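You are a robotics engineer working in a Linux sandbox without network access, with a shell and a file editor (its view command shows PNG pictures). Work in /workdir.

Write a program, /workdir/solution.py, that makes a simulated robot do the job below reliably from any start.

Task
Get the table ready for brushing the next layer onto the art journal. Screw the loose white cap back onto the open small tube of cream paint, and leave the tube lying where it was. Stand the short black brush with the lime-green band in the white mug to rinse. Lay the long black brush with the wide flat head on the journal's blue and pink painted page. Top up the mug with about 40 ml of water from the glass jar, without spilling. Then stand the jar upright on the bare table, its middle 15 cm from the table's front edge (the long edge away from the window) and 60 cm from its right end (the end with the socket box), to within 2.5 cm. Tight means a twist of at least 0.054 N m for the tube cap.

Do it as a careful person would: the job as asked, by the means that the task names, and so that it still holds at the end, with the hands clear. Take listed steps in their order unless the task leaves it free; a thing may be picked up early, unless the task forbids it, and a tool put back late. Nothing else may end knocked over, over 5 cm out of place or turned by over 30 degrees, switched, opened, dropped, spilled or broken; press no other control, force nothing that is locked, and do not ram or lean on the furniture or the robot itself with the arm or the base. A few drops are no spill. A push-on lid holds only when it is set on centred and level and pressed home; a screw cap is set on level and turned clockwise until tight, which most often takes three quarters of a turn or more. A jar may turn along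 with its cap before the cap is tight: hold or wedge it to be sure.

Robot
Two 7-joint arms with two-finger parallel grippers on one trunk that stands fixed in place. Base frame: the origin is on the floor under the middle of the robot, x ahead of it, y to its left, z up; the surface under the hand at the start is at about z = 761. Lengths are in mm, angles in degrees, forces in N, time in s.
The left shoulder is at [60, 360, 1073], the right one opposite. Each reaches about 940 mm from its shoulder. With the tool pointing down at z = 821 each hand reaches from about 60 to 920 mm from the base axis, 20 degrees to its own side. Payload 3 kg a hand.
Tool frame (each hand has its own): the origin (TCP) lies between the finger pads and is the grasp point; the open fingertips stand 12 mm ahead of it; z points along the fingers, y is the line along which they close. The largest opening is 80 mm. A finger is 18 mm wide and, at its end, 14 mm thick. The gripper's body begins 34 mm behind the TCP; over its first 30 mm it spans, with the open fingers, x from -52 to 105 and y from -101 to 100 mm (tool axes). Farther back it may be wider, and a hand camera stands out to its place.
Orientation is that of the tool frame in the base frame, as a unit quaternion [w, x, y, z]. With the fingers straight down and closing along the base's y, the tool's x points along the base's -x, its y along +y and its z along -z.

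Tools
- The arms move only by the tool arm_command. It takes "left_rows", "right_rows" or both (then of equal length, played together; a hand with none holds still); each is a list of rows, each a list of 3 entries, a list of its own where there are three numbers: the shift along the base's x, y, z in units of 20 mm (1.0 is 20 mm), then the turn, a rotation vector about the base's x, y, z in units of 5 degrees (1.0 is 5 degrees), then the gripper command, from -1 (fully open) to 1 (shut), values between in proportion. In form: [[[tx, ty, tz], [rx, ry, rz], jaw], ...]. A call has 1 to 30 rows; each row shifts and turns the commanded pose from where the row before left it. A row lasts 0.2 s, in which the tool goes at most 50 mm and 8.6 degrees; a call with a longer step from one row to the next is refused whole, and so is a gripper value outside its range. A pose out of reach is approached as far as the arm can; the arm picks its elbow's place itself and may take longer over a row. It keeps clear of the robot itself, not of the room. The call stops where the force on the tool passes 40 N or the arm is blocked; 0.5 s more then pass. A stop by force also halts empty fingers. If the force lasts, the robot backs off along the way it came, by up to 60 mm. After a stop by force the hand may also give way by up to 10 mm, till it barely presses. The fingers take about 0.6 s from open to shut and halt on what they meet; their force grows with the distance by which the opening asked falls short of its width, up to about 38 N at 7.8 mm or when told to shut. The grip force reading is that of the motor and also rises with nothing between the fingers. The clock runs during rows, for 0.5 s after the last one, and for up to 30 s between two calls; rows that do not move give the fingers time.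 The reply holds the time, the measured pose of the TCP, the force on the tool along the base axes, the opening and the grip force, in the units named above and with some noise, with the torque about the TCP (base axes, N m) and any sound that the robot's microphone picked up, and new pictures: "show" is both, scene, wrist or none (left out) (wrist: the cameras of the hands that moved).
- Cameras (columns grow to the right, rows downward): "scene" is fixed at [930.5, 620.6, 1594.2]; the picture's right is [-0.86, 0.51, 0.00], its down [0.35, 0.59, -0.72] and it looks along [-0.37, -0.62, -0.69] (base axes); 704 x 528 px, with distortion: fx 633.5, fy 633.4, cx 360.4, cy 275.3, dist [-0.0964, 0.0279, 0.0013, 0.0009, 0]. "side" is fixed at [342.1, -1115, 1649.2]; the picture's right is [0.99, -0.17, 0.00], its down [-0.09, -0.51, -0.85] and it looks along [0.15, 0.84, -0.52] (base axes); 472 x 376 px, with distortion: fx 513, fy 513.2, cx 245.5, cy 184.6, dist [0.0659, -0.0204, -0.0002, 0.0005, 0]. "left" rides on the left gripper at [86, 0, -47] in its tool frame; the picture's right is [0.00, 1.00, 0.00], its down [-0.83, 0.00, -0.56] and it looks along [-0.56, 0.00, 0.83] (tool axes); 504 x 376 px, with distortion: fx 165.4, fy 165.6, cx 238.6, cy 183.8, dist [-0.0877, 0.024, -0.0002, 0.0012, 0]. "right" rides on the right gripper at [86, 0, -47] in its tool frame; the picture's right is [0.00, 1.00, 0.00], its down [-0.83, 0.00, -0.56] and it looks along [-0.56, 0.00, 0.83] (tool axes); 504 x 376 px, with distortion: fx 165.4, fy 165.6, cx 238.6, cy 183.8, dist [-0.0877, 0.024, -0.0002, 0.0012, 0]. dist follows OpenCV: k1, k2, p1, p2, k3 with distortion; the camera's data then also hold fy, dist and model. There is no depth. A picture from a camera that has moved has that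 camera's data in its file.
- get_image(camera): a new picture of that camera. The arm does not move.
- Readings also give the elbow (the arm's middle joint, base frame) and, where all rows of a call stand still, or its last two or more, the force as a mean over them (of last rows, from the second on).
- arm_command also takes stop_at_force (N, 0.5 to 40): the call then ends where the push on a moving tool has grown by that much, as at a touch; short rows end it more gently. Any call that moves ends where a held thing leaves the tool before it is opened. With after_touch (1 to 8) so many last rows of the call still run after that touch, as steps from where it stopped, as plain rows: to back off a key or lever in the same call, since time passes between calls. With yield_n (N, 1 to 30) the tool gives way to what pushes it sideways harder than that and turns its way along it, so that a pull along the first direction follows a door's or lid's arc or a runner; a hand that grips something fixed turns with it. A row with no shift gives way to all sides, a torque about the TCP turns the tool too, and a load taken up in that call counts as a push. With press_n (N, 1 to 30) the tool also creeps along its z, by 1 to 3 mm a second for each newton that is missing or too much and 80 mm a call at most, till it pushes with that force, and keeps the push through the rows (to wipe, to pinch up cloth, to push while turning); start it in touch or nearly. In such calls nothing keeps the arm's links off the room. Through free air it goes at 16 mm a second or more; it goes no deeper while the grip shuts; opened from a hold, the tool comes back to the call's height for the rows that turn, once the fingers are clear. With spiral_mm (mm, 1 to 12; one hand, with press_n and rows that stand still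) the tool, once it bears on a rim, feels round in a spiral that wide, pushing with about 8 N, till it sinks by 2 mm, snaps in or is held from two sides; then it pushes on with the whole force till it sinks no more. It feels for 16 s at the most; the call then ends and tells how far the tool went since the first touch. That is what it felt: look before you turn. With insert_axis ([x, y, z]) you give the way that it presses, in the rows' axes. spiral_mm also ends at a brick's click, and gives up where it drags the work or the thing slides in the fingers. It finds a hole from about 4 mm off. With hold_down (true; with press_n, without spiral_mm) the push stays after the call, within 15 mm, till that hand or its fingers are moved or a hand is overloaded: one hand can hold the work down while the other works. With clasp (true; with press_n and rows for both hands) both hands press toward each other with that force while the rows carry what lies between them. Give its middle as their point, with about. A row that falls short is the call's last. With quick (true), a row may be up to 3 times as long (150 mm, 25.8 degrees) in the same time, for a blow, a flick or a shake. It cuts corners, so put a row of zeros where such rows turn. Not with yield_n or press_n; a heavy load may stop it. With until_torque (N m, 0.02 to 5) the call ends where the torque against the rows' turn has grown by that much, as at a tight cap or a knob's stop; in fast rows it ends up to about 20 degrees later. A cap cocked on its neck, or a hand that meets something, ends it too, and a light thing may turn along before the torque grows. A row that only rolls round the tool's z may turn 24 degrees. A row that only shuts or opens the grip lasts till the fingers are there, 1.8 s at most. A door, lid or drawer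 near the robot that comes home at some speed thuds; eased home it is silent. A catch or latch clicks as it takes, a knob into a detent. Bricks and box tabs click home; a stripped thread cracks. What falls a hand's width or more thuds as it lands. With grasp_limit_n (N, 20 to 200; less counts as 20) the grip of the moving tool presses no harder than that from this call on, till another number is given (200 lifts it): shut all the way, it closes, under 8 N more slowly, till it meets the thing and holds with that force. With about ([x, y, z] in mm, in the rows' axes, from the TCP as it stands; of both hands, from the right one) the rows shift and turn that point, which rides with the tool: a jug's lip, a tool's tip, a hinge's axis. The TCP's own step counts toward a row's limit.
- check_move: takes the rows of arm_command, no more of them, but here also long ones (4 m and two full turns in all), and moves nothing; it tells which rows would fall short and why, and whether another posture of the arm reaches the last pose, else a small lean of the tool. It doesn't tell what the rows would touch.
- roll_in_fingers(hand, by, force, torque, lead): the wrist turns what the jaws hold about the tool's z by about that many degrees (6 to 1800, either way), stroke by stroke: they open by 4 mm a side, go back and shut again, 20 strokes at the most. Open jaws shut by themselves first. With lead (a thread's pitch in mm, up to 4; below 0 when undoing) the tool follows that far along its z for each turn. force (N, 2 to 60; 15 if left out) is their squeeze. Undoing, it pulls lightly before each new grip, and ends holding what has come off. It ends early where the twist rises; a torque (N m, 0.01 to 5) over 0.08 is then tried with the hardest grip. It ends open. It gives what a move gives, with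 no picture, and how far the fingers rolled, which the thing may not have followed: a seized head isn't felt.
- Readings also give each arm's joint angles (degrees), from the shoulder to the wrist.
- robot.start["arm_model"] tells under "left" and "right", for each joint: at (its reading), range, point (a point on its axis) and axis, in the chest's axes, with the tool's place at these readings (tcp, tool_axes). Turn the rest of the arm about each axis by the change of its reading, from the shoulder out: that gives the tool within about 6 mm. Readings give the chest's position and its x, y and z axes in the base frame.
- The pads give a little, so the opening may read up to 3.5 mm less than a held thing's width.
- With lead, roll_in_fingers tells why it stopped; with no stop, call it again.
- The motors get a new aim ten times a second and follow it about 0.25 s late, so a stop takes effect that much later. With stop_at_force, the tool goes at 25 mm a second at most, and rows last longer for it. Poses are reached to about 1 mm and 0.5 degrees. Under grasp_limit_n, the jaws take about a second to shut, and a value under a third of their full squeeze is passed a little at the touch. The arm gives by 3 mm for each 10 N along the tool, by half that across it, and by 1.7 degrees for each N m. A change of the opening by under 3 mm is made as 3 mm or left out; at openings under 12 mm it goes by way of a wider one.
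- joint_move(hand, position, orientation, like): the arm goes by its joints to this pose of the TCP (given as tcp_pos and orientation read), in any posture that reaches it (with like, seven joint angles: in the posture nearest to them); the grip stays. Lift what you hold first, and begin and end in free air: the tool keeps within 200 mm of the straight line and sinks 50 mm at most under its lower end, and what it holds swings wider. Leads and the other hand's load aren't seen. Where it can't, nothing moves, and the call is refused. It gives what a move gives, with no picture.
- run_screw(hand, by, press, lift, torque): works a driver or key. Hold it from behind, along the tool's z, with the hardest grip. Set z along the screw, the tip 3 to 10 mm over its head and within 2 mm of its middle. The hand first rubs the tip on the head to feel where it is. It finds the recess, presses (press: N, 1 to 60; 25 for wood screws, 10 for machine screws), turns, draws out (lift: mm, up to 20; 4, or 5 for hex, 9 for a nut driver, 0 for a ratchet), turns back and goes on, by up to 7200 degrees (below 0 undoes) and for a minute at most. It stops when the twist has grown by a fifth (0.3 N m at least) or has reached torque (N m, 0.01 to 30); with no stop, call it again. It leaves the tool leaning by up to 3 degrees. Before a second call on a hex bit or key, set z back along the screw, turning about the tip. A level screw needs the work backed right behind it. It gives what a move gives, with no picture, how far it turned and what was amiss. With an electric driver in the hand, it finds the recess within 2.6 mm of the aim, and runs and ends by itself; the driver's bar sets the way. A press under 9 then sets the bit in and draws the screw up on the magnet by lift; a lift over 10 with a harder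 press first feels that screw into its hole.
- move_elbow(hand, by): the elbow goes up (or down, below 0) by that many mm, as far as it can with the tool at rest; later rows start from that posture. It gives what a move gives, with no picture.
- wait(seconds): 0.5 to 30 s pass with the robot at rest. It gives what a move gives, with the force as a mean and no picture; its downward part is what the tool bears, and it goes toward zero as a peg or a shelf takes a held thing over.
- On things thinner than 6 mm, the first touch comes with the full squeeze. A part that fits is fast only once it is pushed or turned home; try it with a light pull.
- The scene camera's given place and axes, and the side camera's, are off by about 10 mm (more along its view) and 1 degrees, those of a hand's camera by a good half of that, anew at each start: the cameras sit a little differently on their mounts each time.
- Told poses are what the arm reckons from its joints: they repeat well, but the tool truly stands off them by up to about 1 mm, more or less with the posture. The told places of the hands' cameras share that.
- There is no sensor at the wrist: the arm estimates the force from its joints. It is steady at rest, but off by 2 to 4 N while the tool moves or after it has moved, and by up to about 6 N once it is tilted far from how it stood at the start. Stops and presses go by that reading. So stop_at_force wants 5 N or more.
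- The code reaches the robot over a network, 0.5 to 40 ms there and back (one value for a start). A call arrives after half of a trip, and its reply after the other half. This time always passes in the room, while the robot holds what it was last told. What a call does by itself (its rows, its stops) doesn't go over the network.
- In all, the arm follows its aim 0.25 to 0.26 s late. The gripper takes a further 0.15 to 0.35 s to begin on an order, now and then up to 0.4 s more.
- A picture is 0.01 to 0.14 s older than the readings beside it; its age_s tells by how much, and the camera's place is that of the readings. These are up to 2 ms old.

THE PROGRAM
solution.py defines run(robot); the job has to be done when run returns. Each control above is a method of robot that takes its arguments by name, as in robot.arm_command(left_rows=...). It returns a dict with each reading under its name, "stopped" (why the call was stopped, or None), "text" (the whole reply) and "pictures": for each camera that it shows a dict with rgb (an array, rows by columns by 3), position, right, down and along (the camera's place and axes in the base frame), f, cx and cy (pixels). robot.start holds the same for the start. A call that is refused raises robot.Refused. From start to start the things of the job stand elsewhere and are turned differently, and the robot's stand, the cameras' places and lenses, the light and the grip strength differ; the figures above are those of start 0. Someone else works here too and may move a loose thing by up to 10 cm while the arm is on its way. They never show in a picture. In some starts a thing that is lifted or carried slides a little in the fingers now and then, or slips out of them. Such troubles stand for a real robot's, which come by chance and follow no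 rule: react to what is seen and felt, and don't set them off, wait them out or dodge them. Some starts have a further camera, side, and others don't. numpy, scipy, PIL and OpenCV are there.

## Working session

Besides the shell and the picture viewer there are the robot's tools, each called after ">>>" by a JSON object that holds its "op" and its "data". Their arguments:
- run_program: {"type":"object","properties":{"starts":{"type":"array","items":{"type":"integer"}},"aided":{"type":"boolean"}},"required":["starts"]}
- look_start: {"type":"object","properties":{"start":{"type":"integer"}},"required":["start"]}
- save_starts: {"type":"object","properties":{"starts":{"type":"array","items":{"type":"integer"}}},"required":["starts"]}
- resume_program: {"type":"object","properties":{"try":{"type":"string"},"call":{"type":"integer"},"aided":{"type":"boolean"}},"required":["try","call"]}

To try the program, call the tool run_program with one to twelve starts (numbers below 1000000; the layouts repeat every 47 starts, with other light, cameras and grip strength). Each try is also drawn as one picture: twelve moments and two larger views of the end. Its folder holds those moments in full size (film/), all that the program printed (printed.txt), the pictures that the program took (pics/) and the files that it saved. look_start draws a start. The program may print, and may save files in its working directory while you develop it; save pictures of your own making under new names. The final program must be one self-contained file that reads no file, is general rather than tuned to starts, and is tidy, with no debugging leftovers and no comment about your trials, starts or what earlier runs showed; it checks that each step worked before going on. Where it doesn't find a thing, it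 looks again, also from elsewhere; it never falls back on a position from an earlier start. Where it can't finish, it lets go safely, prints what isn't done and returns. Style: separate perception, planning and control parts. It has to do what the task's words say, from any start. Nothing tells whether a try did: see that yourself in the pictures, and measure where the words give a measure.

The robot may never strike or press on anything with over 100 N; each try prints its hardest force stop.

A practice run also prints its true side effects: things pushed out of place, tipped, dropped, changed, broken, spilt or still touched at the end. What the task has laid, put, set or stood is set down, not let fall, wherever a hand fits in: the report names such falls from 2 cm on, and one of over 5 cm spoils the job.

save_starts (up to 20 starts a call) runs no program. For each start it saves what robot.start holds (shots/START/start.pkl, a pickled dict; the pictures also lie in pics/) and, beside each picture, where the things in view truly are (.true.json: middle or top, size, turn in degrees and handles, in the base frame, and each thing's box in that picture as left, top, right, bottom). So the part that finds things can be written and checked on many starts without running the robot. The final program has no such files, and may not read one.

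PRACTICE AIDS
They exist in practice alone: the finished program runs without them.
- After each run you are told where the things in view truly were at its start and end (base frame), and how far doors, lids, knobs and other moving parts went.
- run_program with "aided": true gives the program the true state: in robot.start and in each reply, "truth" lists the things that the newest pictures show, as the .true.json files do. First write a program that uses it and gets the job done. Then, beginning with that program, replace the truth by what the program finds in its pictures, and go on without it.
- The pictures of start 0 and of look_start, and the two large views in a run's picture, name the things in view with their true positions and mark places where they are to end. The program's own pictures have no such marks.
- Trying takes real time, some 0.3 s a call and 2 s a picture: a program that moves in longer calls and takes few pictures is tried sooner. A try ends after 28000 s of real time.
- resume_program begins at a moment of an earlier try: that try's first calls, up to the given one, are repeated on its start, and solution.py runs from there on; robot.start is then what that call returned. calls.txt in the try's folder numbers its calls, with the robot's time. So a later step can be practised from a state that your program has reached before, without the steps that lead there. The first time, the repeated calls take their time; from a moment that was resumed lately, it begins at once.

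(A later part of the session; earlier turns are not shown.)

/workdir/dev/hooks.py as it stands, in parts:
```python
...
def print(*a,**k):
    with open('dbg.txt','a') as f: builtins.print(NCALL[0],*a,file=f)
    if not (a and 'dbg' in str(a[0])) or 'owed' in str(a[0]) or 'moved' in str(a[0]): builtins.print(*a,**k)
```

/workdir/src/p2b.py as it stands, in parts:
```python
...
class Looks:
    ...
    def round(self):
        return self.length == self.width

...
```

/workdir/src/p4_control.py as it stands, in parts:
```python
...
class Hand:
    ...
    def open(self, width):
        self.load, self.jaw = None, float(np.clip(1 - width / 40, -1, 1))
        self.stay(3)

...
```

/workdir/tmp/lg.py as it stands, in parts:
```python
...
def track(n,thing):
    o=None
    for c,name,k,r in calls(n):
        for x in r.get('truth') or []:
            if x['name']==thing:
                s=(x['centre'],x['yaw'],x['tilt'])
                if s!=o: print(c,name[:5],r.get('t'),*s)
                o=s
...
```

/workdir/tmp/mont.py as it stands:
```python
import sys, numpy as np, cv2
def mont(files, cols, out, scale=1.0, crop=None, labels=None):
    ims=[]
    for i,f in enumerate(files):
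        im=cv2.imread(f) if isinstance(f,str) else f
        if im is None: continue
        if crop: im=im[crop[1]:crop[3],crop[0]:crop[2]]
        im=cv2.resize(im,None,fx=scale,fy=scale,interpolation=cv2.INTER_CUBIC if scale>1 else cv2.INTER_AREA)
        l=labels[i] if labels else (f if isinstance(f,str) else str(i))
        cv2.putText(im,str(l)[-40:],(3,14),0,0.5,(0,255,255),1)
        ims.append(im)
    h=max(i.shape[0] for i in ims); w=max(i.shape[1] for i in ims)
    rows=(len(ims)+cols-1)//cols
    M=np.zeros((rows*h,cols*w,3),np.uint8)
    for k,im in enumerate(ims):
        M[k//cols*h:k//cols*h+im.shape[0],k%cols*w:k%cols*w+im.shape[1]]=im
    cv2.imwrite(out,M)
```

>>> {"op": "run_program", "data": {"starts": [31,30,58,59,60,61,62,63,64,65,67,69], "aided": true}}

```text
start 31: the program ran to its end; ended at 489 s after 277 calls; force stops 0; side effects: none; picture: runs/035_start31/film.png
truly, at the start (base frame, mm): small cream paint tube middle [480.0, 130.0, 772.0], turned -90.0 degrees; lime-banded brush middle [688.0, -21.0, 766.0], turned 1.0 degrees; rinsing mug middle [955.0, -148.0, 810.0], turned 47.0 degrees; wide flat brush middle [647.0, -191.0, 767.0], turned 0.0 degrees; art journal middle [717.0, 72.0, 766.0], turned -89.0 degrees; water jar middle [696.0, -280.0, 825.0], turned 158.0 degrees; table front top [395.0, 50.0, 760.0], turned -90.0 degrees; pink grid ruler middle [574.0, 179.0, 762.0], turned -91.0 degrees; ribbon offcut middle [623.0, 321.0, 762.0], its own corners [[605.0, 338.0, 762.0], [629.0, 299.0, 762.0], [641.0, 304.0, 762.0], [618.0, 343.0, 762.0]], 100% lying open; clip lever middle [720.0, 151.0, 777.0], turned to -1.5 degrees (shut -31.0, open 30.0); heat tool switch middle [786.0, -421.0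, 816.0], slid to 0.0 (shut 0.0, open 12.0); bulldog clip middle [719.0, 160.0, 769.0], turned -89.0 degrees; large pink paint tube middle [732.0, 237.0, 774.0], turned -82.0 degrees; painted page middle [717.0, 72.0, 771.0], turned to -0.0 degrees (shut 0.0, open 180.0); large peach paint tube middle [736.0, 290.0, 774.0], turned -90.0 degrees; tube cap middle [450.0, -10.0, 769.0], turned -90.0 degrees
truly, at the end (base frame, mm): small cream paint tube middle [480.0, 129.0, 772.0], turned -90.0 degrees; lime-banded brush middle [975.0, -139.0, 843.0], turned -99.0 degrees; rinsing mug middle [955.0, -148.0, 810.0], turned 47.0 degrees; wide flat brush middle [710.0, 66.0, 777.0], turned 28.0 degrees; art journal middle [717.0, 72.0, 766.0], turned -89.0 degrees; water jar middle [420.0, -196.0, 824.0], turned -125.0 degrees; table front top [395.0, 50.0, 760.0], turned -90.0 degrees; white canvas board middle [612.0, 580.0, 761.0], turned -87.0 degrees
truly, parts that move: clip lever turns from -31 (shut) to 30 (open) degrees: -1.5 at the start, -31 to -1.2 on the way, -31 at the end; heat tool switch slides from 0 (shut) to 12 (open) mm: 0 at the start, 0 to 0 on the way, 0 at the end; painted page turns from 0 (shut) to 180 (open) degrees: -0 at the start, -0 to -0 on the way, -0 at the end; cream paint dab slides from 0 (shut) to 1 (open) mm: -0 at the start, -0 to -0 on the way, -0 at the end; lime-banded brush bristles turns from -45 (shut) to 45 (open) degrees: 0.1 at the start, -0.5 to 0.1 on the way, -0.4 at the end; peach paint dab slides from 0 (shut) to 1 (open) mm: -0 at the start, -0 to -0 on the way, -0 at the end; pink paint dab slides from 0 (shut) to 1 (open) mm: -0 at the start, -0 to -0 on the way, -0 at the end; red paint dab slides from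 0 (shut) to 1 (open) mm: -0 at the start, -0 to -0 on the way, -0 at the end
  STOP 92 roll_in_fingers the twist at the wrist rose to the torque asked for
  MOVED lime-banded brush [967.0, -160.0, 861.0] -91.0 -> [975.0, -139.0, 843.0] -99.0 call 136 hands [-617.  690.  250.] [-6. 12. 58.]
  dbg owed 40.0 235.9 0.0
  dbg owed -0.7 195.1 0.0
all done
cpu 38

start 30: the program ran to its end; ended at 647 s after 365 calls; force stops 1, the hardest at 40 N; side effects: none; picture: runs/035_start30/film.png
truly, at the start (base frame, mm): small cream paint tube middle [430.0, 380.0, 772.0], turned -90.0 degrees; lime-banded brush middle [942.0, 188.0, 766.0], turned 94.0 degrees; rinsing mug middle [686.0, 20.0, 810.0], turned 90.0 degrees; wide flat brush middle [615.0, -54.0, 767.0], turned 1.0 degrees; art journal middle [667.0, 322.0, 766.0], turned -89.0 degrees; water jar middle [823.0, -12.0, 825.0], turned 161.0 degrees; table front top [345.0, 300.0, 760.0], turned -90.0 degrees; heat tool switch middle [736.0, -171.0, 816.0], slid to 0.0 (shut 0.0, open 12.0); wide flat brush bristles middle [730.0, -51.0, 766.0], turned to 0.1 degrees (shut -45.0, open 45.0); cream paint dab middle [589.0, 138.0, 765.0], slid to -0.0 (shut 0.0, open 1.0); peach paint dab middle [615.0, 132.0, 765.0], slid to -0.0 (shut 0.0, open 1.0); pink paint dab middle [636.0, 129.0, 765.0], slid to -0.0 (shut 0.0, open 1.0); red paint dab middle [663.0, 129.0, 765.0], slid to -0.0 (shut 0.0, open 1.0); heat tool middle [742.0, -171.0, 786.0], turned 2.0 degrees; pink grid ruler middle [524.0, 429.0, 762.0], turned -91.0 degrees; paint palette middle [659.0, 144.0, 762.0], turned -92.0 degrees
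truly, at the end (base frame, mm): small cream paint tube middle [430.0, 378.0, 772.0], turned -90.0 degrees; lime-banded brush middle [694.0, 40.0, 843.0], turned -63.0 degrees; rinsing mug middle [686.0, 20.0, 810.0], turned 90.0 degrees; wide flat brush middle [655.0, 327.0, 777.0], turned 20.0 degrees; art journal middle [667.0, 322.0, 766.0], turned -89.0 degrees; water jar middle [367.0, 52.0, 824.0], turned -163.0 degrees; table front top [345.0, 300.0, 760.0], turned -90.0 degrees; tube cap middle [497.0, 378.0, 781.0], turned -32.0 degrees; pink grid ruler middle [524.0, 429.0, 762.0], turned -91.0 degrees; ribbon offcut middle [574.0, 571.0, 762.0], its own corners [[555.0, 588.0, 762.0], [579.0, 549.0, 762.0], [591.0, 555.0, 762.0], [568.0, 593.0, 762.0]], 100% lying open
truly, parts that move: heat tool switch slides from 0 (shut) to 12 (open) mm: 0 at the start, 0 to 0 on the way, 0 at the end; wide flat brush bristles turns from -45 (shut) to 45 (open) degrees: 0.1 at the start, -2.1 to 0.1 on the way, 0.1 at the end; cream paint dab slides from 0 (shut) to 1 (open) mm: -0 at the start, -0 to -0 on the way, -0 at the end; peach paint dab slides from 0 (shut) to 1 (open) mm: -0 at the start, -0 to -0 on the way, -0 at the end; pink paint dab slides from 0 (shut) to 1 (open) mm: -0 at the start, -0 to -0 on the way, -0 at the end; red paint dab slides from 0 (shut) to 1 (open) mm: -0 at the start, -0 to -0 on the way, -0 at the end; clip lever turns from -31 (shut) to 30 (open) degrees: -1.5 at the start, -31 to -1.5 on the way, -1.5 at the end; painted page turns from 0 (shut) to 180 (open) degrees: -0 at the start, -0 to -0 on the way, -0 at the end
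  STOP 92 roll_in_fingers the twist at the wrist rose to the torque asked for
  STOP 119 arm_command stopped in row 1 (left hand): the held thing left the tool; the commanded pose is now the measured one
trouble: stopped in row 1 (left hand): the held thing left the tool; the commanded pose is now the measured one
  dbg owed 40.0 201.9 0.0
  dbg owed -2.4 159.5 0.0
all done
cpu 57

start 58: the program ran to its end; ended at 535 s after 318 calls; force stops 0; side effects: none; picture: runs/035_start58/film.png
truly, at the start (base frame, mm): small cream paint tube middle [430.0, 80.0, 772.0], turned -90.0 degrees; lime-banded brush middle [866.0, -156.0, 766.0], turned -175.0 degrees; rinsing mug middle [915.0, -24.0, 810.0], turned -179.0 degrees; wide flat brush middle [624.0, -295.0, 767.0], turned 23.0 degrees; art journal middle [667.0, 22.0, 766.0], turned -89.0 degrees; water jar middle [818.0, -267.0, 825.0], turned 16.0 degrees; table front top [345.0, 0.0, 760.0], turned -90.0 degrees; heat tool switch middle [736.0, -471.0, 816.0], slid to 0.0 (shut 0.0, open 12.0); heat tool middle [742.0, -470.0, 786.0], turned 2.0 degrees; wide flat brush bristles middle [730.0, -251.0, 766.0], turned to 0.1 degrees (shut -45.0, open 45.0); peach paint dab middle [615.0, -168.0, 765.0], slid to -0.0 (shut 0.0, open 1.0); cream paint dab middle [589.0, -162.0, 765.0], slid to -0.0 (shut 0.0, open 1.0); pink paint dab middle [636.0, -171.0, 765.0], slid to -0.0 (shut 0.0, open 1.0); red paint dab middle [663.0, -171.0, 765.0], slid to -0.0 (shut 0.0, open 1.0); paint palette middle [659.0, -156.0, 762.0], turned -92.0 degrees; pink grid ruler middle [524.0, 129.0, 762.0], turned -91.0 degrees
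truly, at the end (base frame, mm): small cream paint tube middle [427.0, 79.0, 772.0], turned -91.0 degrees; lime-banded brush middle [920.0, 21.0, 848.0], turned -120.0 degrees; rinsing mug middle [909.0, -21.0, 810.0], turned 174.0 degrees; wide flat brush middle [657.0, 17.0, 777.0], turned 28.0 degrees; art journal middle [667.0, 22.0, 766.0], turned -89.0 degrees; water jar middle [373.0, -249.0, 824.0], turned -48.0 degrees; table front top [345.0, 0.0, 760.0], turned -90.0 degrees; white canvas board middle [562.0, 530.0, 761.0], turned -87.0 degrees; large white paint tube middle [578.0, 666.0, 773.0], turned -91.0 degrees
truly, parts that move: heat tool switch slides from 0 (shut) to 12 (open) mm: 0 at the start, 0 to 0 on the way, 0 at the end; wide flat brush bristles turns from -45 (shut) to 45 (open) degrees: 0.1 at the start, -3.1 to 0.1 on the way, 0.1 at the end; peach paint dab slides from 0 (shut) to 1 (open) mm: -0 at the start, -0 to -0 on the way, -0 at the end; cream paint dab slides from 0 (shut) to 1 (open) mm: -0 at the start, -0 to -0 on the way, -0 at the end; pink paint dab slides from 0 (shut) to 1 (open) mm: -0 at the start, -0 to -0 on the way, -0 at the end; red paint dab slides from 0 (shut) to 1 (open) mm: -0 at the start, -0 to -0 on the way, -0 at the end; clip lever turns from -31 (shut) to 30 (open) degrees: -1.5 at the start, -31 to -1.5 on the way, -1.5 at the end; painted page turns from 0 (shut) to 180 (open) degrees: -0 at the start, -0 to -0 on the way, -0 at the end
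  STOP 92 roll_in_fingers the twist at the wrist rose to the torque asked for
  MOVED lime-banded brush [866.0, -156.0, 766.0] -175.0 -> [867.0, -98.0, 766.0] -156.0 call 115 hands [-516.  686.  345.] [ -4.   2. 142.]
  dbg moved short brush Spot(x=859.8289845739525, y=-156.5004043342557, yaw=-175.59630275608643) Spot(x=861.6598831997009, y=-101.97320335796063, yaw=-155.3171527003088) 0.02 0.82
  dbg owed 40.0 196.8 0.0
  dbg owed -0.7 156.1 0.0
all done
cpu 39

start 59: the program ran to its end; ended at 475 s after 280 calls; force stops 0; side effects: none; picture: runs/035_start59/film.png
truly, at the start (base frame, mm): small cream paint tube middle [430.0, 80.0, 772.0], turned -90.0 degrees; lime-banded brush middle [638.0, -71.0, 766.0], turned 1.0 degrees; rinsing mug middle [930.0, -87.0, 810.0], turned -10.0 degrees; wide flat brush middle [623.0, -254.0, 767.0], turned 18.0 degrees; art journal middle [667.0, 22.0, 766.0], turned -89.0 degrees; water jar middle [831.0, -275.0, 825.0], turned 115.0 degrees; table front top [345.0, 0.0, 760.0], turned -90.0 degrees; clip lever middle [670.0, 101.0, 777.0], turned to -1.5 degrees (shut -31.0, open 30.0); tube cap middle [743.0, 158.0, 779.0], turned 100.0 degrees; large pink paint tube middle [682.0, 187.0, 774.0], turned -82.0 degrees; bulldog clip middle [669.0, 110.0, 769.0], turned -89.0 degrees; nozzle cap middle [774.0, 200.0, 783.0], turned -82.0 degrees; large peach paint tube middle [686.0, 240.0, 774.0], turned -90.0 degrees; painted page middle [667.0, 22.0, 771.0], turned to -0.0 degrees (shut 0.0, open 180.0); nozzle cap middle [780.0, 240.0, 783.0], turned -90.0 degrees; small red paint tube middle [808.0, 170.0, 770.0], turned 100.0 degrees
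truly, at the end (base frame, mm): small cream paint tube middle [430.0, 79.0, 772.0], turned -90.0 degrees; lime-banded brush middle [926.0, -82.0, 843.0], turned -91.0 degrees; rinsing mug middle [930.0, -87.0, 810.0], turned -10.0 degrees; wide flat brush middle [659.0, 17.0, 777.0], turned 29.0 degrees; art journal middle [667.0, 22.0, 766.0], turned -89.0 degrees; water jar middle [371.0, -247.0, 824.0], turned -152.0 degrees; table front top [345.0, 0.0, 760.0], turned -90.0 degrees; white canvas board middle [562.0, 530.0, 761.0], turned -87.0 degrees; large white paint tube middle [578.0, 666.0, 773.0], turned -91.0 degrees
truly, parts that move: clip lever turns from -31 (shut) to 30 (open) degrees: -1.5 at the start, -31 to -1.4 on the way, -31 at the end; painted page turns from 0 (shut) to 180 (open) degrees: -0 at the start, -0 to -0 on the way, -0 at the end; wooden bristle brush bristles turns from -45 (shut) to 45 (open) degrees: 0 at the start, 0 to 0 on the way, 0 at the end; cream paint dab slides from 0 (shut) to 1 (open) mm: -0 at the start, -0 to -0 on the way, -0 at the end; peach paint dab slides from 0 (shut) to 1 (open) mm: -0 at the start, -0 to -0 on the way, -0 at the end; pink paint dab slides from 0 (shut) to 1 (open) mm: -0 at the start, -0 to -0 on the way, -0 at the end; red paint dab slides from 0 (shut) to 1 (open) mm: -0 at the start, -0 to -0 on the way, -0 at the end; wide flat brush bristles turns from -45 (shut) to 45 (open) degrees: 0.1 at the start, 0.1 to 0.2 on the way, 0.1 at the end
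  STOP 92 roll_in_fingers the twist at the wrist rose to the torque asked for
  dbg owed 40.0 218.9 0.0
  dbg owed -4.2 174.7 0.0
all done
cpu 43

start 60: the program ran to its end; ended at 483 s after 275 calls; force stops 0; side effects: none; picture: runs/035_start60/film.png
truly, at the start (base frame, mm): small cream paint tube middle [480.0, 180.0, 772.0], turned -90.0 degrees; lime-banded brush middle [688.0, 29.0, 766.0], turned 1.0 degrees; rinsing mug middle [869.0, -47.0, 810.0], turned 155.0 degrees; wide flat brush middle [647.0, -141.0, 767.0], turned 0.0 degrees; art journal middle [717.0, 122.0, 766.0], turned -89.0 degrees; water jar middle [884.0, -241.0, 825.0], turned 115.0 degrees; table front top [395.0, 100.0, 760.0], turned -90.0 degrees; pink grid ruler middle [574.0, 229.0, 762.0], turned -91.0 degrees; ribbon offcut middle [623.0, 371.0, 762.0], its own corners [[605.0, 388.0, 762.0], [628.0, 350.0, 762.0], [641.0, 355.0, 762.0], [618.0, 393.0, 762.0]], 100% lying open; tube cap middle [450.0, 40.0, 769.0], turned -90.0 degrees; clip lever middle [720.0, 201.0, 777.0], turned to -1.5 degrees (shut -31.0, open 30.0); bulldog clip middle [719.0, 210.0, 769.0], turned -89.0 degrees; large pink paint tube middle [732.0, 287.0, 774.0], turned -82.0 degrees; painted page middle [717.0, 123.0, 771.0], turned to -0.0 degrees (shut 0.0, open 180.0); heat tool switch middle [786.0, -371.0, 816.0], slid to 0.0 (shut 0.0, open 12.0); large peach paint tube middle [736.0, 340.0, 774.0], turned -90.0 degrees
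truly, at the end (base frame, mm): small cream paint tube middle [480.0, 179.0, 772.0], turned -90.0 degrees; lime-banded brush middle [886.0, -7.0, 849.0], turned -119.0 degrees; rinsing mug middle [869.0, -47.0, 810.0], turned 155.0 degrees; wide flat brush middle [706.0, 121.0, 777.0], turned 24.0 degrees; art journal middle [718.0, 122.0, 766.0], turned -89.0 degrees; water jar middle [420.0, -148.0, 824.0], turned -168.0 degrees; table front top [395.0, 100.0, 760.0], turned -90.0 degrees; white canvas board middle [612.0, 630.0, 761.0], turned -87.0 degrees
truly, parts that move: clip lever turns from -31 (shut) to 30 (open) degrees: -1.5 at the start, -31 to -1.2 on the way, -31 at the end; painted page turns from 0 (shut) to 180 (open) degrees: -0 at the start, -0 to -0 on the way, -0 at the end; heat tool switch slides from 0 (shut) to 12 (open) mm: 0 at the start, 0 to 0 on the way, 0 at the end; cream paint dab slides from 0 (shut) to 1 (open) mm: -0 at the start, -0 to -0 on the way, -0 at the end; peach paint dab slides from 0 (shut) to 1 (open) mm: -0 at the start, -0 to -0 on the way, -0 at the end; pink paint dab slides from 0 (shut) to 1 (open) mm: -0 at the start, -0 to -0 on the way, -0 at the end; lime-banded brush bristles turns from -45 (shut) to 45 (open) degrees: 0.1 at the start, -0.2 to 0.1 on the way, -0.2 at the end; red paint dab slides from 0 (shut) to 1 (open) mm: -0 at the start, -0 to -0 on the way, -0 at the end
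  STOP 92 roll_in_fingers the twist at the wrist rose to the torque asked for
  dbg owed 40.0 210.4 0.0
  dbg owed -5.8 164.6 0.0
all done
cpu 45

start 61: the program ran to its end; ended at 593 s after 344 calls; force stops 0; side effects: none; picture: runs/035_start61/film.png
truly, at the start (base frame, mm): small cream paint tube middle [430.0, 180.0, 772.0], turned -90.0 degrees; lime-banded brush middle [638.0, 29.0, 766.0], turned 1.0 degrees; rinsing mug middle [877.0, 26.0, 810.0], turned 163.0 degrees; wide flat brush middle [645.0, -196.0, 767.0], turned 10.0 degrees; art journal middle [667.0, 122.0, 766.0], turned -89.0 degrees; water jar middle [854.0, -111.0, 825.0], turned -113.0 degrees; table front top [345.0, 100.0, 760.0], turned -90.0 degrees; pink grid ruler middle [524.0, 229.0, 762.0], turned -91.0 degrees; tube cap middle [400.0, 40.0, 769.0], turned -90.0 degrees; clip lever middle [670.0, 201.0, 777.0], turned to -1.5 degrees (shut -31.0, open 30.0); bulldog clip middle [669.0, 210.0, 769.0], turned -89.0 degrees; painted page middle [667.0, 122.0, 771.0], turned to -0.0 degrees (shut 0.0, open 180.0); heat tool switch middle [736.0, -371.0, 816.0], slid to 0.0 (shut 0.0, open 12.0); ribbon offcut middle [573.0, 371.0, 762.0], its own corners [[555.0, 388.0, 762.0], [579.0, 349.0, 762.0], [591.0, 355.0, 762.0], [568.0, 393.0, 762.0]], 100% lying open; large pink paint tube middle [682.0, 287.0, 774.0], turned -82.0 degrees; tube cap middle [743.0, 258.0, 779.0], turned 100.0 degrees
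truly, at the end (base frame, mm): small cream paint tube middle [431.0, 180.0, 772.0], turned -91.0 degrees; lime-banded brush middle [899.0, 69.0, 855.0], turned -111.0 degrees; rinsing mug middle [877.0, 26.0, 810.0], turned 163.0 degrees; wide flat brush middle [655.0, 126.0, 777.0], turned 24.0 degrees; art journal middle [667.0, 123.0, 766.0], turned -89.0 degrees; water jar middle [372.0, -146.0, 824.0], turned -156.0 degrees; table front top [345.0, 100.0, 760.0], turned -90.0 degrees; white canvas board middle [562.0, 630.0, 761.0], turned -87.0 degrees; ribbon offcut middle [573.0, 371.0, 762.0], its own corners [[555.0, 388.0, 762.0], [579.0, 349.0, 762.0], [591.0, 355.0, 762.0], [568.0, 393.0, 762.0]], 100% lying open
truly, parts that move: clip lever turns from -31 (shut) to 30 (open) degrees: -1.5 at the start, -31 to -1.2 on the way, -31 at the end; painted page turns from 0 (shut) to 180 (open) degrees: -0 at the start, -0 to -0 on the way, -0 at the end; heat tool switch slides from 0 (shut) to 12 (open) mm: 0 at the start, 0 to 0 on the way, 0 at the end; cream paint dab slides from 0 (shut) to 1 (open) mm: -0 at the start, -0 to -0 on the way, -0 at the end; lime-banded brush bristles turns from -45 (shut) to 45 (open) degrees: 0.1 at the start, -9.2 to 0.1 on the way, -0.1 at the end; peach paint dab slides from 0 (shut) to 1 (open) mm: -0 at the start, -0 to -0 on the way, -0 at the end; pink paint dab slides from 0 (shut) to 1 (open) mm: -0 at the start, -0 to -0 on the way, -0 at the end; red paint dab slides from 0 (shut) to 1 (open) mm: -0 at the start, -0 to -0 on the way, -0 at the end
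  STOP 61 arm_command stopped in row 7 (right hand): the held thing left the tool; the commanded pose is now the measured one
trouble: the cap slipped out of the fingers
  STOP 157 roll_in_fingers the twist at the wrist rose to the torque asked for
  dbg owed 40.0 185.0 0.0
  dbg owed -9.2 135.8 0.0
all done
cpu 55

start 62: the program ran to its end; ended at 491 s after 279 calls; force stops 0; side effects: none; picture: runs/035_start62/film.png
truly, at the start (base frame, mm): small cream paint tube middle [430.0, 180.0, 772.0], turned -90.0 degrees; lime-banded brush middle [638.0, 29.0, 766.0], turned 1.0 degrees; rinsing mug middle [833.0, 5.0, 810.0], turned -100.0 degrees; wide flat brush middle [674.0, -224.0, 767.0], turned 171.0 degrees; art journal middle [667.0, 122.0, 766.0], turned -89.0 degrees; water jar middle [935.0, -212.0, 825.0], turned -135.0 degrees; table front top [345.0, 100.0, 760.0], turned -90.0 degrees; pink grid ruler middle [524.0, 229.0, 762.0], turned -91.0 degrees; clip lever middle [670.0, 201.0, 777.0], turned to -1.5 degrees (shut -31.0, open 30.0); wide flat brush bristles middle [561.0, -206.0, 766.0], turned to 0.1 degrees (shut -45.0, open 45.0); bulldog clip middle [669.0, 210.0, 769.0], turned -89.0 degrees; painted page middle [667.0, 123.0, 771.0], turned to -0.0 degrees (shut 0.0, open 180.0); tube cap middle [400.0, 40.0, 769.0], turned -90.0 degrees; heat tool switch middle [736.0, -371.0, 816.0], slid to 0.0 (shut 0.0, open 12.0); large pink paint tube middle [682.0, 287.0, 774.0], turned -82.0 degrees; ribbon offcut middle [573.0, 371.0, 762.0], its own corners [[555.0, 388.0, 762.0], [578.0, 350.0, 762.0], [591.0, 355.0, 762.0], [568.0, 393.0, 762.0]], 100% lying open
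truly, at the end (base frame, mm): small cream paint tube middle [430.0, 178.0, 772.0], turned -90.0 degrees; lime-banded brush middle [835.0, 18.0, 843.0], turned -152.0 degrees; rinsing mug middle [833.0, 5.0, 810.0], turned -100.0 degrees; wide flat brush middle [678.0, 127.0, 777.0], turned -152.0 degrees; art journal middle [667.0, 122.0, 766.0], turned -89.0 degrees; water jar middle [371.0, -147.0, 824.0], turned -170.0 degrees; table front top [345.0, 100.0, 760.0], turned -90.0 degrees; white canvas board middle [562.0, 630.0, 761.0], turned -87.0 degrees; ribbon offcut middle [573.0, 371.0, 762.0], its own corners [[555.0, 388.0, 762.0], [578.0, 350.0, 762.0], [591.0, 355.0, 762.0], [568.0, 393.0, 762.0]], 100% lying open
truly, parts that move: clip lever turns from -31 (shut) to 30 (open) degrees: -1.5 at the start, -31 to -1.5 on the way, -31 at the end; wide flat brush bristles turns from -45 (shut) to 45 (open) degrees: 0.1 at the start, -1.6 to 0.1 on the way, 0.1 at the end; painted page turns from 0 (shut) to 180 (open) degrees: -0 at the start, -0 to -0 on the way, -0 at the end; heat tool switch slides from 0 (shut) to 12 (open) mm: 0 at the start, 0 to 0 on the way, 0 at the end; cream paint dab slides from 0 (shut) to 1 (open) mm: -0 at the start, -0 to -0 on the way, -0 at the end; lime-banded brush bristles turns from -45 (shut) to 45 (open) degrees: 0.1 at the start, -0.5 to 0.1 on the way, -0.4 at the end; peach paint dab slides from 0 (shut) to 1 (open) mm: -0 at the start, -0 to -0 on the way, -0 at the end; pink paint dab slides from 0 (shut) to 1 (open) mm: -0 at the start, -0 to -0 on the way, -0 at the end
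  STOP 92 roll_in_fingers the twist at the wrist rose to the torque asked for
  dbg owed 40.0 215.5 0.0
  dbg owed -7.5 168.0 0.0
all done
cpu 42

start 63: the program ran to its end; ended at 646 s after 368 calls; force stops 0; side effects: none; picture: runs/035_start63/film.png
truly, at the start (base frame, mm): small cream paint tube middle [430.0, 280.0, 772.0], turned -90.0 degrees; lime-banded brush middle [929.0, 259.0, 766.0], turned -98.0 degrees; rinsing mug middle [833.0, 105.0, 810.0], turned -100.0 degrees; wide flat brush middle [710.0, -212.0, 766.0], turned -161.0 degrees; art journal middle [667.0, 222.0, 766.0], turned -89.0 degrees; water jar middle [888.0, -105.0, 825.0], turned -134.0 degrees; table front top [345.0, 200.0, 760.0], turned -90.0 degrees; ribbon offcut middle [574.0, 471.0, 762.0], its own corners [[555.0, 488.0, 762.0], [579.0, 449.0, 762.0], [591.0, 455.0, 762.0], [568.0, 493.0, 762.0]], 100% lying open; pink grid ruler middle [524.0, 329.0, 762.0], turned -91.0 degrees; large pink paint tube middle [682.0, 387.0, 774.0], turned -82.0 degrees; heat tool switch middle [736.0, -271.0, 816.0], slid to 0.0 (shut 0.0, open 12.0); large peach paint tube middle [686.0, 440.0, 774.0], turned -90.0 degrees; clip lever middle [670.0, 301.0, 777.0], turned to -1.5 degrees (shut -31.0, open 30.0); bulldog clip middle [669.0, 310.0, 769.0], turned -89.0 degrees; tube cap middle [743.0, 358.0, 779.0], turned 100.0 degrees; nozzle cap middle [774.0, 400.0, 783.0], turned -82.0 degrees
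truly, at the end (base frame, mm): small cream paint tube middle [430.0, 279.0, 772.0], turned -91.0 degrees; lime-banded brush middle [835.0, 118.0, 843.0], turned -153.0 degrees; rinsing mug middle [833.0, 105.0, 810.0], turned -100.0 degrees; wide flat brush middle [675.0, 220.0, 777.0], turned -155.0 degrees; art journal middle [668.0, 222.0, 766.0], turned -89.0 degrees; water jar middle [371.0, -48.0, 824.0], turned -148.0 degrees; table front top [345.0, 200.0, 760.0], turned -90.0 degrees; ribbon offcut middle [574.0, 471.0, 762.0], its own corners [[555.0, 488.0, 762.0], [579.0, 449.0, 762.0], [591.0, 455.0, 762.0], [568.0, 493.0, 762.0]], 100% lying open; pink grid ruler middle [524.0, 329.0, 762.0], turned -91.0 degrees; tube cap middle [496.0, 278.0, 781.0], turned -34.0 degrees
truly, parts that move: heat tool switch slides from 0 (shut) to 12 (open) mm: 0 at the start, 0 to 0 on the way, 0 at the end; clip lever turns from -31 (shut) to 30 (open) degrees: -1.5 at the start, -31 to -1.2 on the way, -31 at the end; painted page turns from 0 (shut) to 180 (open) degrees: -0 at the start, -0 to -0 on the way, -0 at the end; cream paint dab slides from 0 (shut) to 1 (open) mm: -0 at the start, -0 to -0 on the way, -0 at the end; peach paint dab slides from 0 (shut) to 1 (open) mm: -0 at the start, -0 to -0 on the way, -0 at the end; pink paint dab slides from 0 (shut) to 1 (open) mm: -0 at the start, -0 to -0 on the way, -0 at the end; red paint dab slides from 0 (shut) to 1 (open) mm: -0 at the start, -0 to -0 on the way, -0 at the end; lime-banded brush bristles turns from -45 (shut) to 45 (open) degrees: 0.1 at the start, -0.4 to 0.1 on the way, -0.4 at the end
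  STOP 92 roll_in_fingers the twist at the wrist rose to the torque asked for
  dbg owed 40.0 218.9 0.0
  dbg owed 6.1 185.0 0.5
  dbg owed -8.2 170.7 0.5
all done
cpu 81

start 64: the program ran to its end; ended at 483 s after 277 calls; force stops 0; side effects: none; picture: runs/035_start64/film.png
truly, at the start (base frame, mm): small cream paint tube middle [430.0, 130.0, 772.0], turned -90.0 degrees; lime-banded brush middle [573.0, -274.0, 766.0], turned 29.0 degrees; rinsing mug middle [833.0, -45.0, 810.0], turned -100.0 degrees; wide flat brush middle [858.0, -233.0, 767.0], turned 179.0 degrees; art journal middle [667.0, 72.0, 766.0], turned -89.0 degrees; water jar middle [865.0, -161.0, 825.0], turned 1.0 degrees; table front top [345.0, 50.0, 760.0], turned -90.0 degrees; cream paint dab middle [589.0, -112.0, 765.0], slid to -0.0 (shut 0.0, open 1.0); lime-banded brush bristles middle [649.0, -232.0, 765.0], turned to 0.1 degrees (shut -45.0, open 45.0); peach paint dab middle [615.0, -118.0, 765.0], slid to -0.0 (shut 0.0, open 1.0); pink grid ruler middle [524.0, 179.0, 762.0], turned -91.0 degrees; pink paint dab middle [636.0, -121.0, 765.0], slid to -0.0 (shut 0.0, open 1.0); red paint dab middle [663.0, -121.0, 765.0], slid to -0.0 (shut 0.0, open 1.0); clip lever middle [670.0, 151.0, 777.0], turned to -1.5 degrees (shut -31.0, open 30.0); paint palette middle [659.0, -106.0, 762.0], turned -92.0 degrees; tube cap middle [400.0, -10.0, 769.0], turned -90.0 degrees
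truly, at the end (base frame, mm): small cream paint tube middle [432.0, 127.0, 772.0], turned -92.0 degrees; lime-banded brush middle [806.0, -23.0, 843.0], turned -62.0 degrees; rinsing mug middle [833.0, -45.0, 810.0], turned -100.0 degrees; wide flat brush middle [672.0, 74.0, 777.0], turned -152.0 degrees; art journal middle [667.0, 72.0, 766.0], turned -89.0 degrees; water jar middle [370.0, -198.0, 824.0], turned 87.0 degrees; table front top [345.0, 50.0, 760.0], turned -90.0 degrees; white canvas board middle [562.0, 580.0, 761.0], turned -87.0 degrees
truly, parts that move: cream paint dab slides from 0 (shut) to 1 (open) mm: -0 at the start, -0 to -0 on the way, -0 at the end; lime-banded brush bristles turns from -45 (shut) to 45 (open) degrees: 0.1 at the start, -0.4 to 0.1 on the way, -0.4 at the end; peach paint dab slides from 0 (shut) to 1 (open) mm: -0 at the start, -0 to -0 on the way, -0 at the end; pink paint dab slides from 0 (shut) to 1 (open) mm: -0 at the start, -0 to -0 on the way, -0 at the end; red paint dab slides from 0 (shut) to 1 (open) mm: -0 at the start, -0 to -0 on the way, -0 at the end; clip lever turns from -31 (shut) to 30 (open) degrees: -1.5 at the start, -31 to -1.5 on the way, -31 at the end; painted page turns from 0 (shut) to 180 (open) degrees: -0 at the start, -0 to -0 on the way, -0 at the end; wide flat brush bristles turns from -45 (shut) to 45 (open) degrees: 0.1 at the start, -1 to 0.1 on the way, 0.1 at the end
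  STOP 92 roll_in_fingers the twist at the wrist rose to the torque asked for
  dbg owed 40.0 222.3 0.0
  dbg owed -5.8 176.5 0.0
all done
cpu 39

start 65: the program ran to its end; ended at 479 s after 276 calls; force stops 0; side effects: none; picture: runs/035_start65/film.png
truly, at the start (base frame, mm): small cream paint tube middle [480.0, 80.0, 772.0], turned -90.0 degrees; lime-banded brush middle [662.0, -235.0, 766.0], turned -10.0 degrees; rinsing mug middle [883.0, -95.0, 810.0], turned -100.0 degrees; wide flat brush middle [876.0, -301.0, 767.0], turned -170.0 degrees; art journal middle [717.0, 22.0, 766.0], turned -89.0 degrees; water jar middle [867.0, -190.0, 825.0], turned -112.0 degrees; table front top [395.0, 0.0, 760.0], turned -90.0 degrees; ribbon offcut middle [623.0, 271.0, 762.0], its own corners [[605.0, 288.0, 762.0], [628.0, 250.0, 762.0], [641.0, 255.0, 762.0], [618.0, 293.0, 762.0]], 100% lying open; large pink paint tube middle [732.0, 187.0, 774.0], turned -82.0 degrees; large peach paint tube middle [736.0, 240.0, 774.0], turned -90.0 degrees; pink grid ruler middle [574.0, 129.0, 762.0], turned -91.0 degrees; clip lever middle [720.0, 101.0, 777.0], turned to -1.5 degrees (shut -31.0, open 30.0); bulldog clip middle [719.0, 110.0, 769.0], turned -89.0 degrees; tube cap middle [793.0, 158.0, 779.0], turned 100.0 degrees; nozzle cap middle [824.0, 201.0, 783.0], turned -82.0 degrees; nozzle cap middle [830.0, 240.0, 783.0], turned -90.0 degrees
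truly, at the end (base frame, mm): small cream paint tube middle [480.0, 80.0, 772.0], turned -91.0 degrees; lime-banded brush middle [866.0, -70.0, 843.0], turned -91.0 degrees; rinsing mug middle [883.0, -95.0, 810.0], turned -100.0 degrees; wide flat brush middle [727.0, 29.0, 777.0], turned -150.0 degrees; art journal middle [717.0, 22.0, 766.0], turned -89.0 degrees; water jar middle [421.0, -243.0, 824.0], turned -38.0 degrees; table front top [395.0, 0.0, 760.0], turned -90.0 degrees; white canvas board middle [612.0, 530.0, 761.0], turned -87.0 degrees
truly, parts that move: clip lever turns from -31 (shut) to 30 (open) degrees: -1.5 at the start, -31 to -1.5 on the way, -31 at the end; painted page turns from 0 (shut) to 180 (open) degrees: -0 at the start, -0 to -0 on the way, -0 at the end; cream paint dab slides from 0 (shut) to 1 (open) mm: -0 at the start, -0 to -0 on the way, -0 at the end; peach paint dab slides from 0 (shut) to 1 (open) mm: -0 at the start, -0 to -0 on the way, -0 at the end; pink paint dab slides from 0 (shut) to 1 (open) mm: -0 at the start, -0 to -0 on the way, -0 at the end; red paint dab slides from 0 (shut) to 1 (open) mm: -0 at the start, -0 to -0 on the way, -0 at the end; lime-banded brush bristles turns from -45 (shut) to 45 (open) degrees: 0.1 at the start, -0.5 to 0.1 on the way, -0.4 at the end; heat tool switch slides from 0 (shut) to 12 (open) mm: 0 at the start, 0 to 0 on the way, 0 at the end
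  STOP 92 roll_in_fingers the twist at the wrist rose to the torque asked for
  dbg owed 40.0 183.3 0.0
  dbg owed -7.5 135.8 0.0
all done
cpu 32

start 67: the program ran to its end; ended at 593 s after 341 calls; force stops 0; side effects: none; picture: runs/035_start67/film.png
truly, at the start (base frame, mm): small cream paint tube middle [430.0, 180.0, 772.0], turned -90.0 degrees; lime-banded brush middle [823.0, -186.0, 766.0], turned 167.0 degrees; rinsing mug middle [914.0, 40.0, 810.0], turned 93.0 degrees; wide flat brush middle [632.0, -200.0, 767.0], turned -53.0 degrees; art journal middle [667.0, 122.0, 766.0], turned -89.0 degrees; water jar middle [817.0, -90.0, 825.0], turned -112.0 degrees; table front top [345.0, 100.0, 760.0], turned -90.0 degrees; large pink paint tube middle [682.0, 287.0, 774.0], turned -82.0 degrees; ribbon offcut middle [573.0, 371.0, 762.0], its own corners [[555.0, 388.0, 762.0], [579.0, 349.0, 762.0], [591.0, 355.0, 762.0], [568.0, 393.0, 762.0]], 100% lying open; large peach paint tube middle [686.0, 340.0, 774.0], turned -90.0 degrees; clip lever middle [670.0, 201.0, 777.0], turned to -1.5 degrees (shut -31.0, open 30.0); pink grid ruler middle [524.0, 229.0, 762.0], turned -91.0 degrees; bulldog clip middle [669.0, 210.0, 769.0], turned -89.0 degrees; tube cap middle [743.0, 258.0, 779.0], turned 100.0 degrees; heat tool switch middle [736.0, -371.0, 816.0], slid to 0.0 (shut 0.0, open 12.0); nozzle cap middle [774.0, 300.0, 783.0], turned -82.0 degrees
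truly, at the end (base frame, mm): small cream paint tube middle [430.0, 178.0, 772.0], turned -90.0 degrees; lime-banded brush middle [942.0, 64.0, 848.0], turned -121.0 degrees; rinsing mug middle [914.0, 40.0, 810.0], turned 93.0 degrees; wide flat brush middle [658.0, 117.0, 777.0], turned 29.0 degrees; art journal middle [667.0, 123.0, 766.0], turned -89.0 degrees; water jar middle [371.0, -150.0, 824.0], turned -131.0 degrees; table front top [345.0, 100.0, 760.0], turned -90.0 degrees; white canvas board middle [562.0, 630.0, 761.0], turned -87.0 degrees; ribbon offcut middle [573.0, 371.0, 762.0], its own corners [[555.0, 388.0, 762.0], [579.0, 349.0, 762.0], [591.0, 355.0, 762.0], [568.0, 393.0, 762.0]], 100% lying open
truly, parts that move: clip lever turns from -31 (shut) to 30 (open) degrees: -1.5 at the start, -31 to -1.2 on the way, -31 at the end; heat tool switch slides from 0 (shut) to 12 (open) mm: 0 at the start, 0 to 0 on the way, 0 at the end; painted page turns from 0 (shut) to 180 (open) degrees: -0 at the start, -0 to -0 on the way, -0 at the end; cream paint dab slides from 0 (shut) to 1 (open) mm: -0 at the start, -0 to -0 on the way, -0 at the end; peach paint dab slides from 0 (shut) to 1 (open) mm: -0 at the start, -0 to -0 on the way, -0 at the end; pink paint dab slides from 0 (shut) to 1 (open) mm: -0 at the start, -0 to -0 on the way, -0 at the end; red paint dab slides from 0 (shut) to 1 (open) mm: -0 at the start, -0 to -0 on the way, -0 at the end; wide flat brush bristles turns from -45 (shut) to 45 (open) degrees: 0.1 at the start, -1.1 to 0.1 on the way, 0.1 at the end
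  STOP 92 roll_in_fingers the twist at the wrist rose to the torque asked for
  MOVED lime-banded brush [937.0, 51.0, 856.0] -123.0 -> [942.0, 64.0, 848.0] -121.0 call 201 hands [ 3. 22. 56.] [-587. -581.  255.]
  dbg owed 40.0 234.2 0.0
  dbg owed -9.2 185.0 0.0
all done
cpu 49

start 69: the program ran to its end; ended at 495 s after 279 calls; force stops 0; side effects: none; picture: runs/035_start69/film.png
truly, at the start (base frame, mm): small cream paint tube middle [480.0, 180.0, 772.0], turned -90.0 degrees; lime-banded brush middle [688.0, 29.0, 766.0], turned 1.0 degrees; rinsing mug middle [883.0, 5.0, 810.0], turned -100.0 degrees; wide flat brush middle [602.0, -258.0, 767.0], turned 3.0 degrees; art journal middle [717.0, 122.0, 766.0], turned -89.0 degrees; water jar middle [869.0, -191.0, 825.0], turned -117.0 degrees; table front top [395.0, 100.0, 760.0], turned -90.0 degrees; clip lever middle [720.0, 201.0, 777.0], turned to -1.5 degrees (shut -31.0, open 30.0); pink grid ruler middle [574.0, 229.0, 762.0], turned -91.0 degrees; large pink paint tube middle [732.0, 287.0, 774.0], turned -82.0 degrees; bulldog clip middle [719.0, 210.0, 769.0], turned -89.0 degrees; large peach paint tube middle [736.0, 340.0, 774.0], turned -90.0 degrees; ribbon offcut middle [623.0, 371.0, 762.0], its own corners [[605.0, 388.0, 762.0], [629.0, 349.0, 762.0], [641.0, 354.0, 762.0], [618.0, 393.0, 762.0]], 100% lying open; tube cap middle [793.0, 258.0, 779.0], turned 100.0 degrees; painted page middle [717.0, 122.0, 771.0], turned to -0.0 degrees (shut 0.0, open 180.0); nozzle cap middle [824.0, 300.0, 783.0], turned -82.0 degrees
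truly, at the end (base frame, mm): small cream paint tube middle [480.0, 179.0, 772.0], turned -90.0 degrees; lime-banded brush middle [885.0, 18.0, 843.0], turned -153.0 degrees; rinsing mug middle [883.0, 5.0, 810.0], turned -100.0 degrees; wide flat brush middle [727.0, 126.0, 777.0], turned -152.0 degrees; art journal middle [717.0, 121.0, 766.0], turned -88.0 degrees; water jar middle [419.0, -148.0, 824.0], turned -44.0 degrees; table front top [395.0, 100.0, 760.0], turned -90.0 degrees; white canvas board middle [612.0, 630.0, 761.0], turned -87.0 degrees
truly, parts that move: clip lever turns from -31 (shut) to 30 (open) degrees: -1.5 at the start, -31 to -1.4 on the way, -31 at the end; painted page turns from 0 (shut) to 180 (open) degrees: -0 at the start, -0 to -0 on the way, -0 at the end; cream paint dab slides from 0 (shut) to 1 (open) mm: -0 at the start, -0 to -0 on the way, -0 at the end; peach paint dab slides from 0 (shut) to 1 (open) mm: -0 at the start, -0 to -0 on the way, -0 at the end; pink paint dab slides from 0 (shut) to 1 (open) mm: -0 at the start, -0 to -0 on the way, -0 at the end; lime-banded brush bristles turns from -45 (shut) to 45 (open) degrees: 0.1 at the start, -0.4 to 0.1 on the way, -0.4 at the end; wide flat brush bristles turns from -45 (shut) to 45 (open) degrees: 0.1 at the start, -0.9 to 0.1 on the way, 0.1 at the end; red paint dab slides from 0 (shut) to 1 (open) mm: -0 at the start, -0 to -0 on the way, -0 at the end
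  STOP 92 roll_in_fingers the twist at the wrist rose to the torque asked for
  dbg owed 40.0 241.0 0.0
  dbg owed -4.1 196.8 0.0
all done
cpu 45
```

```bash
cd /workdir; cat > tmp/t67.py <<'E'
import sys,re,glob,numpy as np
sys.path.insert(0,'/workdir/tmp')
from lg import *
v=[]
for d in sorted(glob.glob('/workdir/runs/03[2-9]_start*')+glob.glob('/workdir/runs/04*_start*')):
    if '034_' in d: continue
    try: ow=[(float(b),float(x)) for b,x in re.findall(r'dbg owed (\S+) (\S+)',open(d+'/dbg.txt').read())]
    except FileNotFoundError: continue
    o=[40-b for b,x in ow if b<30]
    if o: v.append((o[0],ow[0][1]))
v=np.array(v); print(np.sort(v[:,0]).round(), v[:,0].mean(), v[:,0].std(), np.polyfit(v[:,1],v[:,0],1))
E
python tmp/t67.py; python - <<'E'
import sys; sys.path.insert(0,'/workdir/tmp')
from lg import *
track('35_58','rinsing mug')
E
cat runs/035_start58/dbg.txt | cut -c1-150 | tail -22
```

```text
[32. 34. 36. 37. 41. 41. 41. 41. 41. 42. 42. 42. 42. 42. 42. 42. 42. 42.
 42. 42. 44. 44. 44. 44. 46. 46. 46. 46. 48. 48. 48. 48. 49. 49. 51. 59.] 43.53611111111111 4.808681545899722 [-2.17281009e-02  4.81059532e+01]
1 joint 1.6 [915.0, -24.0, 810.0] -179.0 0
135 arm_c 270.3 [909.0, -21.0, 810.0] 174.0 0
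44   dbg found long brush [ 630.7 -291.1   23.3] 0.76
44   dbg found short brush [ 860.2 -155.3 -175.2] 0.75
90   dbg cap [-0.2 -0.4 -2. ] 7.6
92   STOP 92 roll_in_fingers the twist at the wrist rose to the torque asked for
92   dbg roll 452.0 3.5 the twist at the wrist rose to the torque asked for
115   MOVED lime-banded brush [866.0, -156.0, 766.0] -175.0 -> [867.0, -98.0, 766.0] -156.0 call 115 hands [-516.  686.  345.] [ -4.   2. 142.]
117   dbg moved short brush Spot(x=859.8289845739525, y=-156.5004043342557, yaw=-175.59630275608643) Spot(x=861.6598831997009, y=-101.97320335796063, 
130   dbg gap -0.3 [-0.  0. -0.]
131   dbg short brush right [ 70. -12. 180.   0.   0.] w 8.8 rise 0.1
159   dbg gap -2.9 [0. 0. 0.]
160   dbg short brush left [152.  22. 180.   0.   0.] w 4.4 rise 0.2
175   dbg stand 60.0 31.0 1.0 4.8
196   dbg gap -0.6 [-0.  0.  0.]
197   dbg long brush right [110.   0.   0.   0.   0.] w 11.0 rise 0.1
225   dbg touch 3.1
250   dbg levels [61.8 61.1 61.4]
250   dbg owed 40.0 196.8 0.0
276   dbg pour right 26.4 [0.3 1.  0. ]
316   dbg levels [49.8 49.6 49.6]
316   dbg owed -0.7 156.1 0.0
318 all done
318 cpu 39
```

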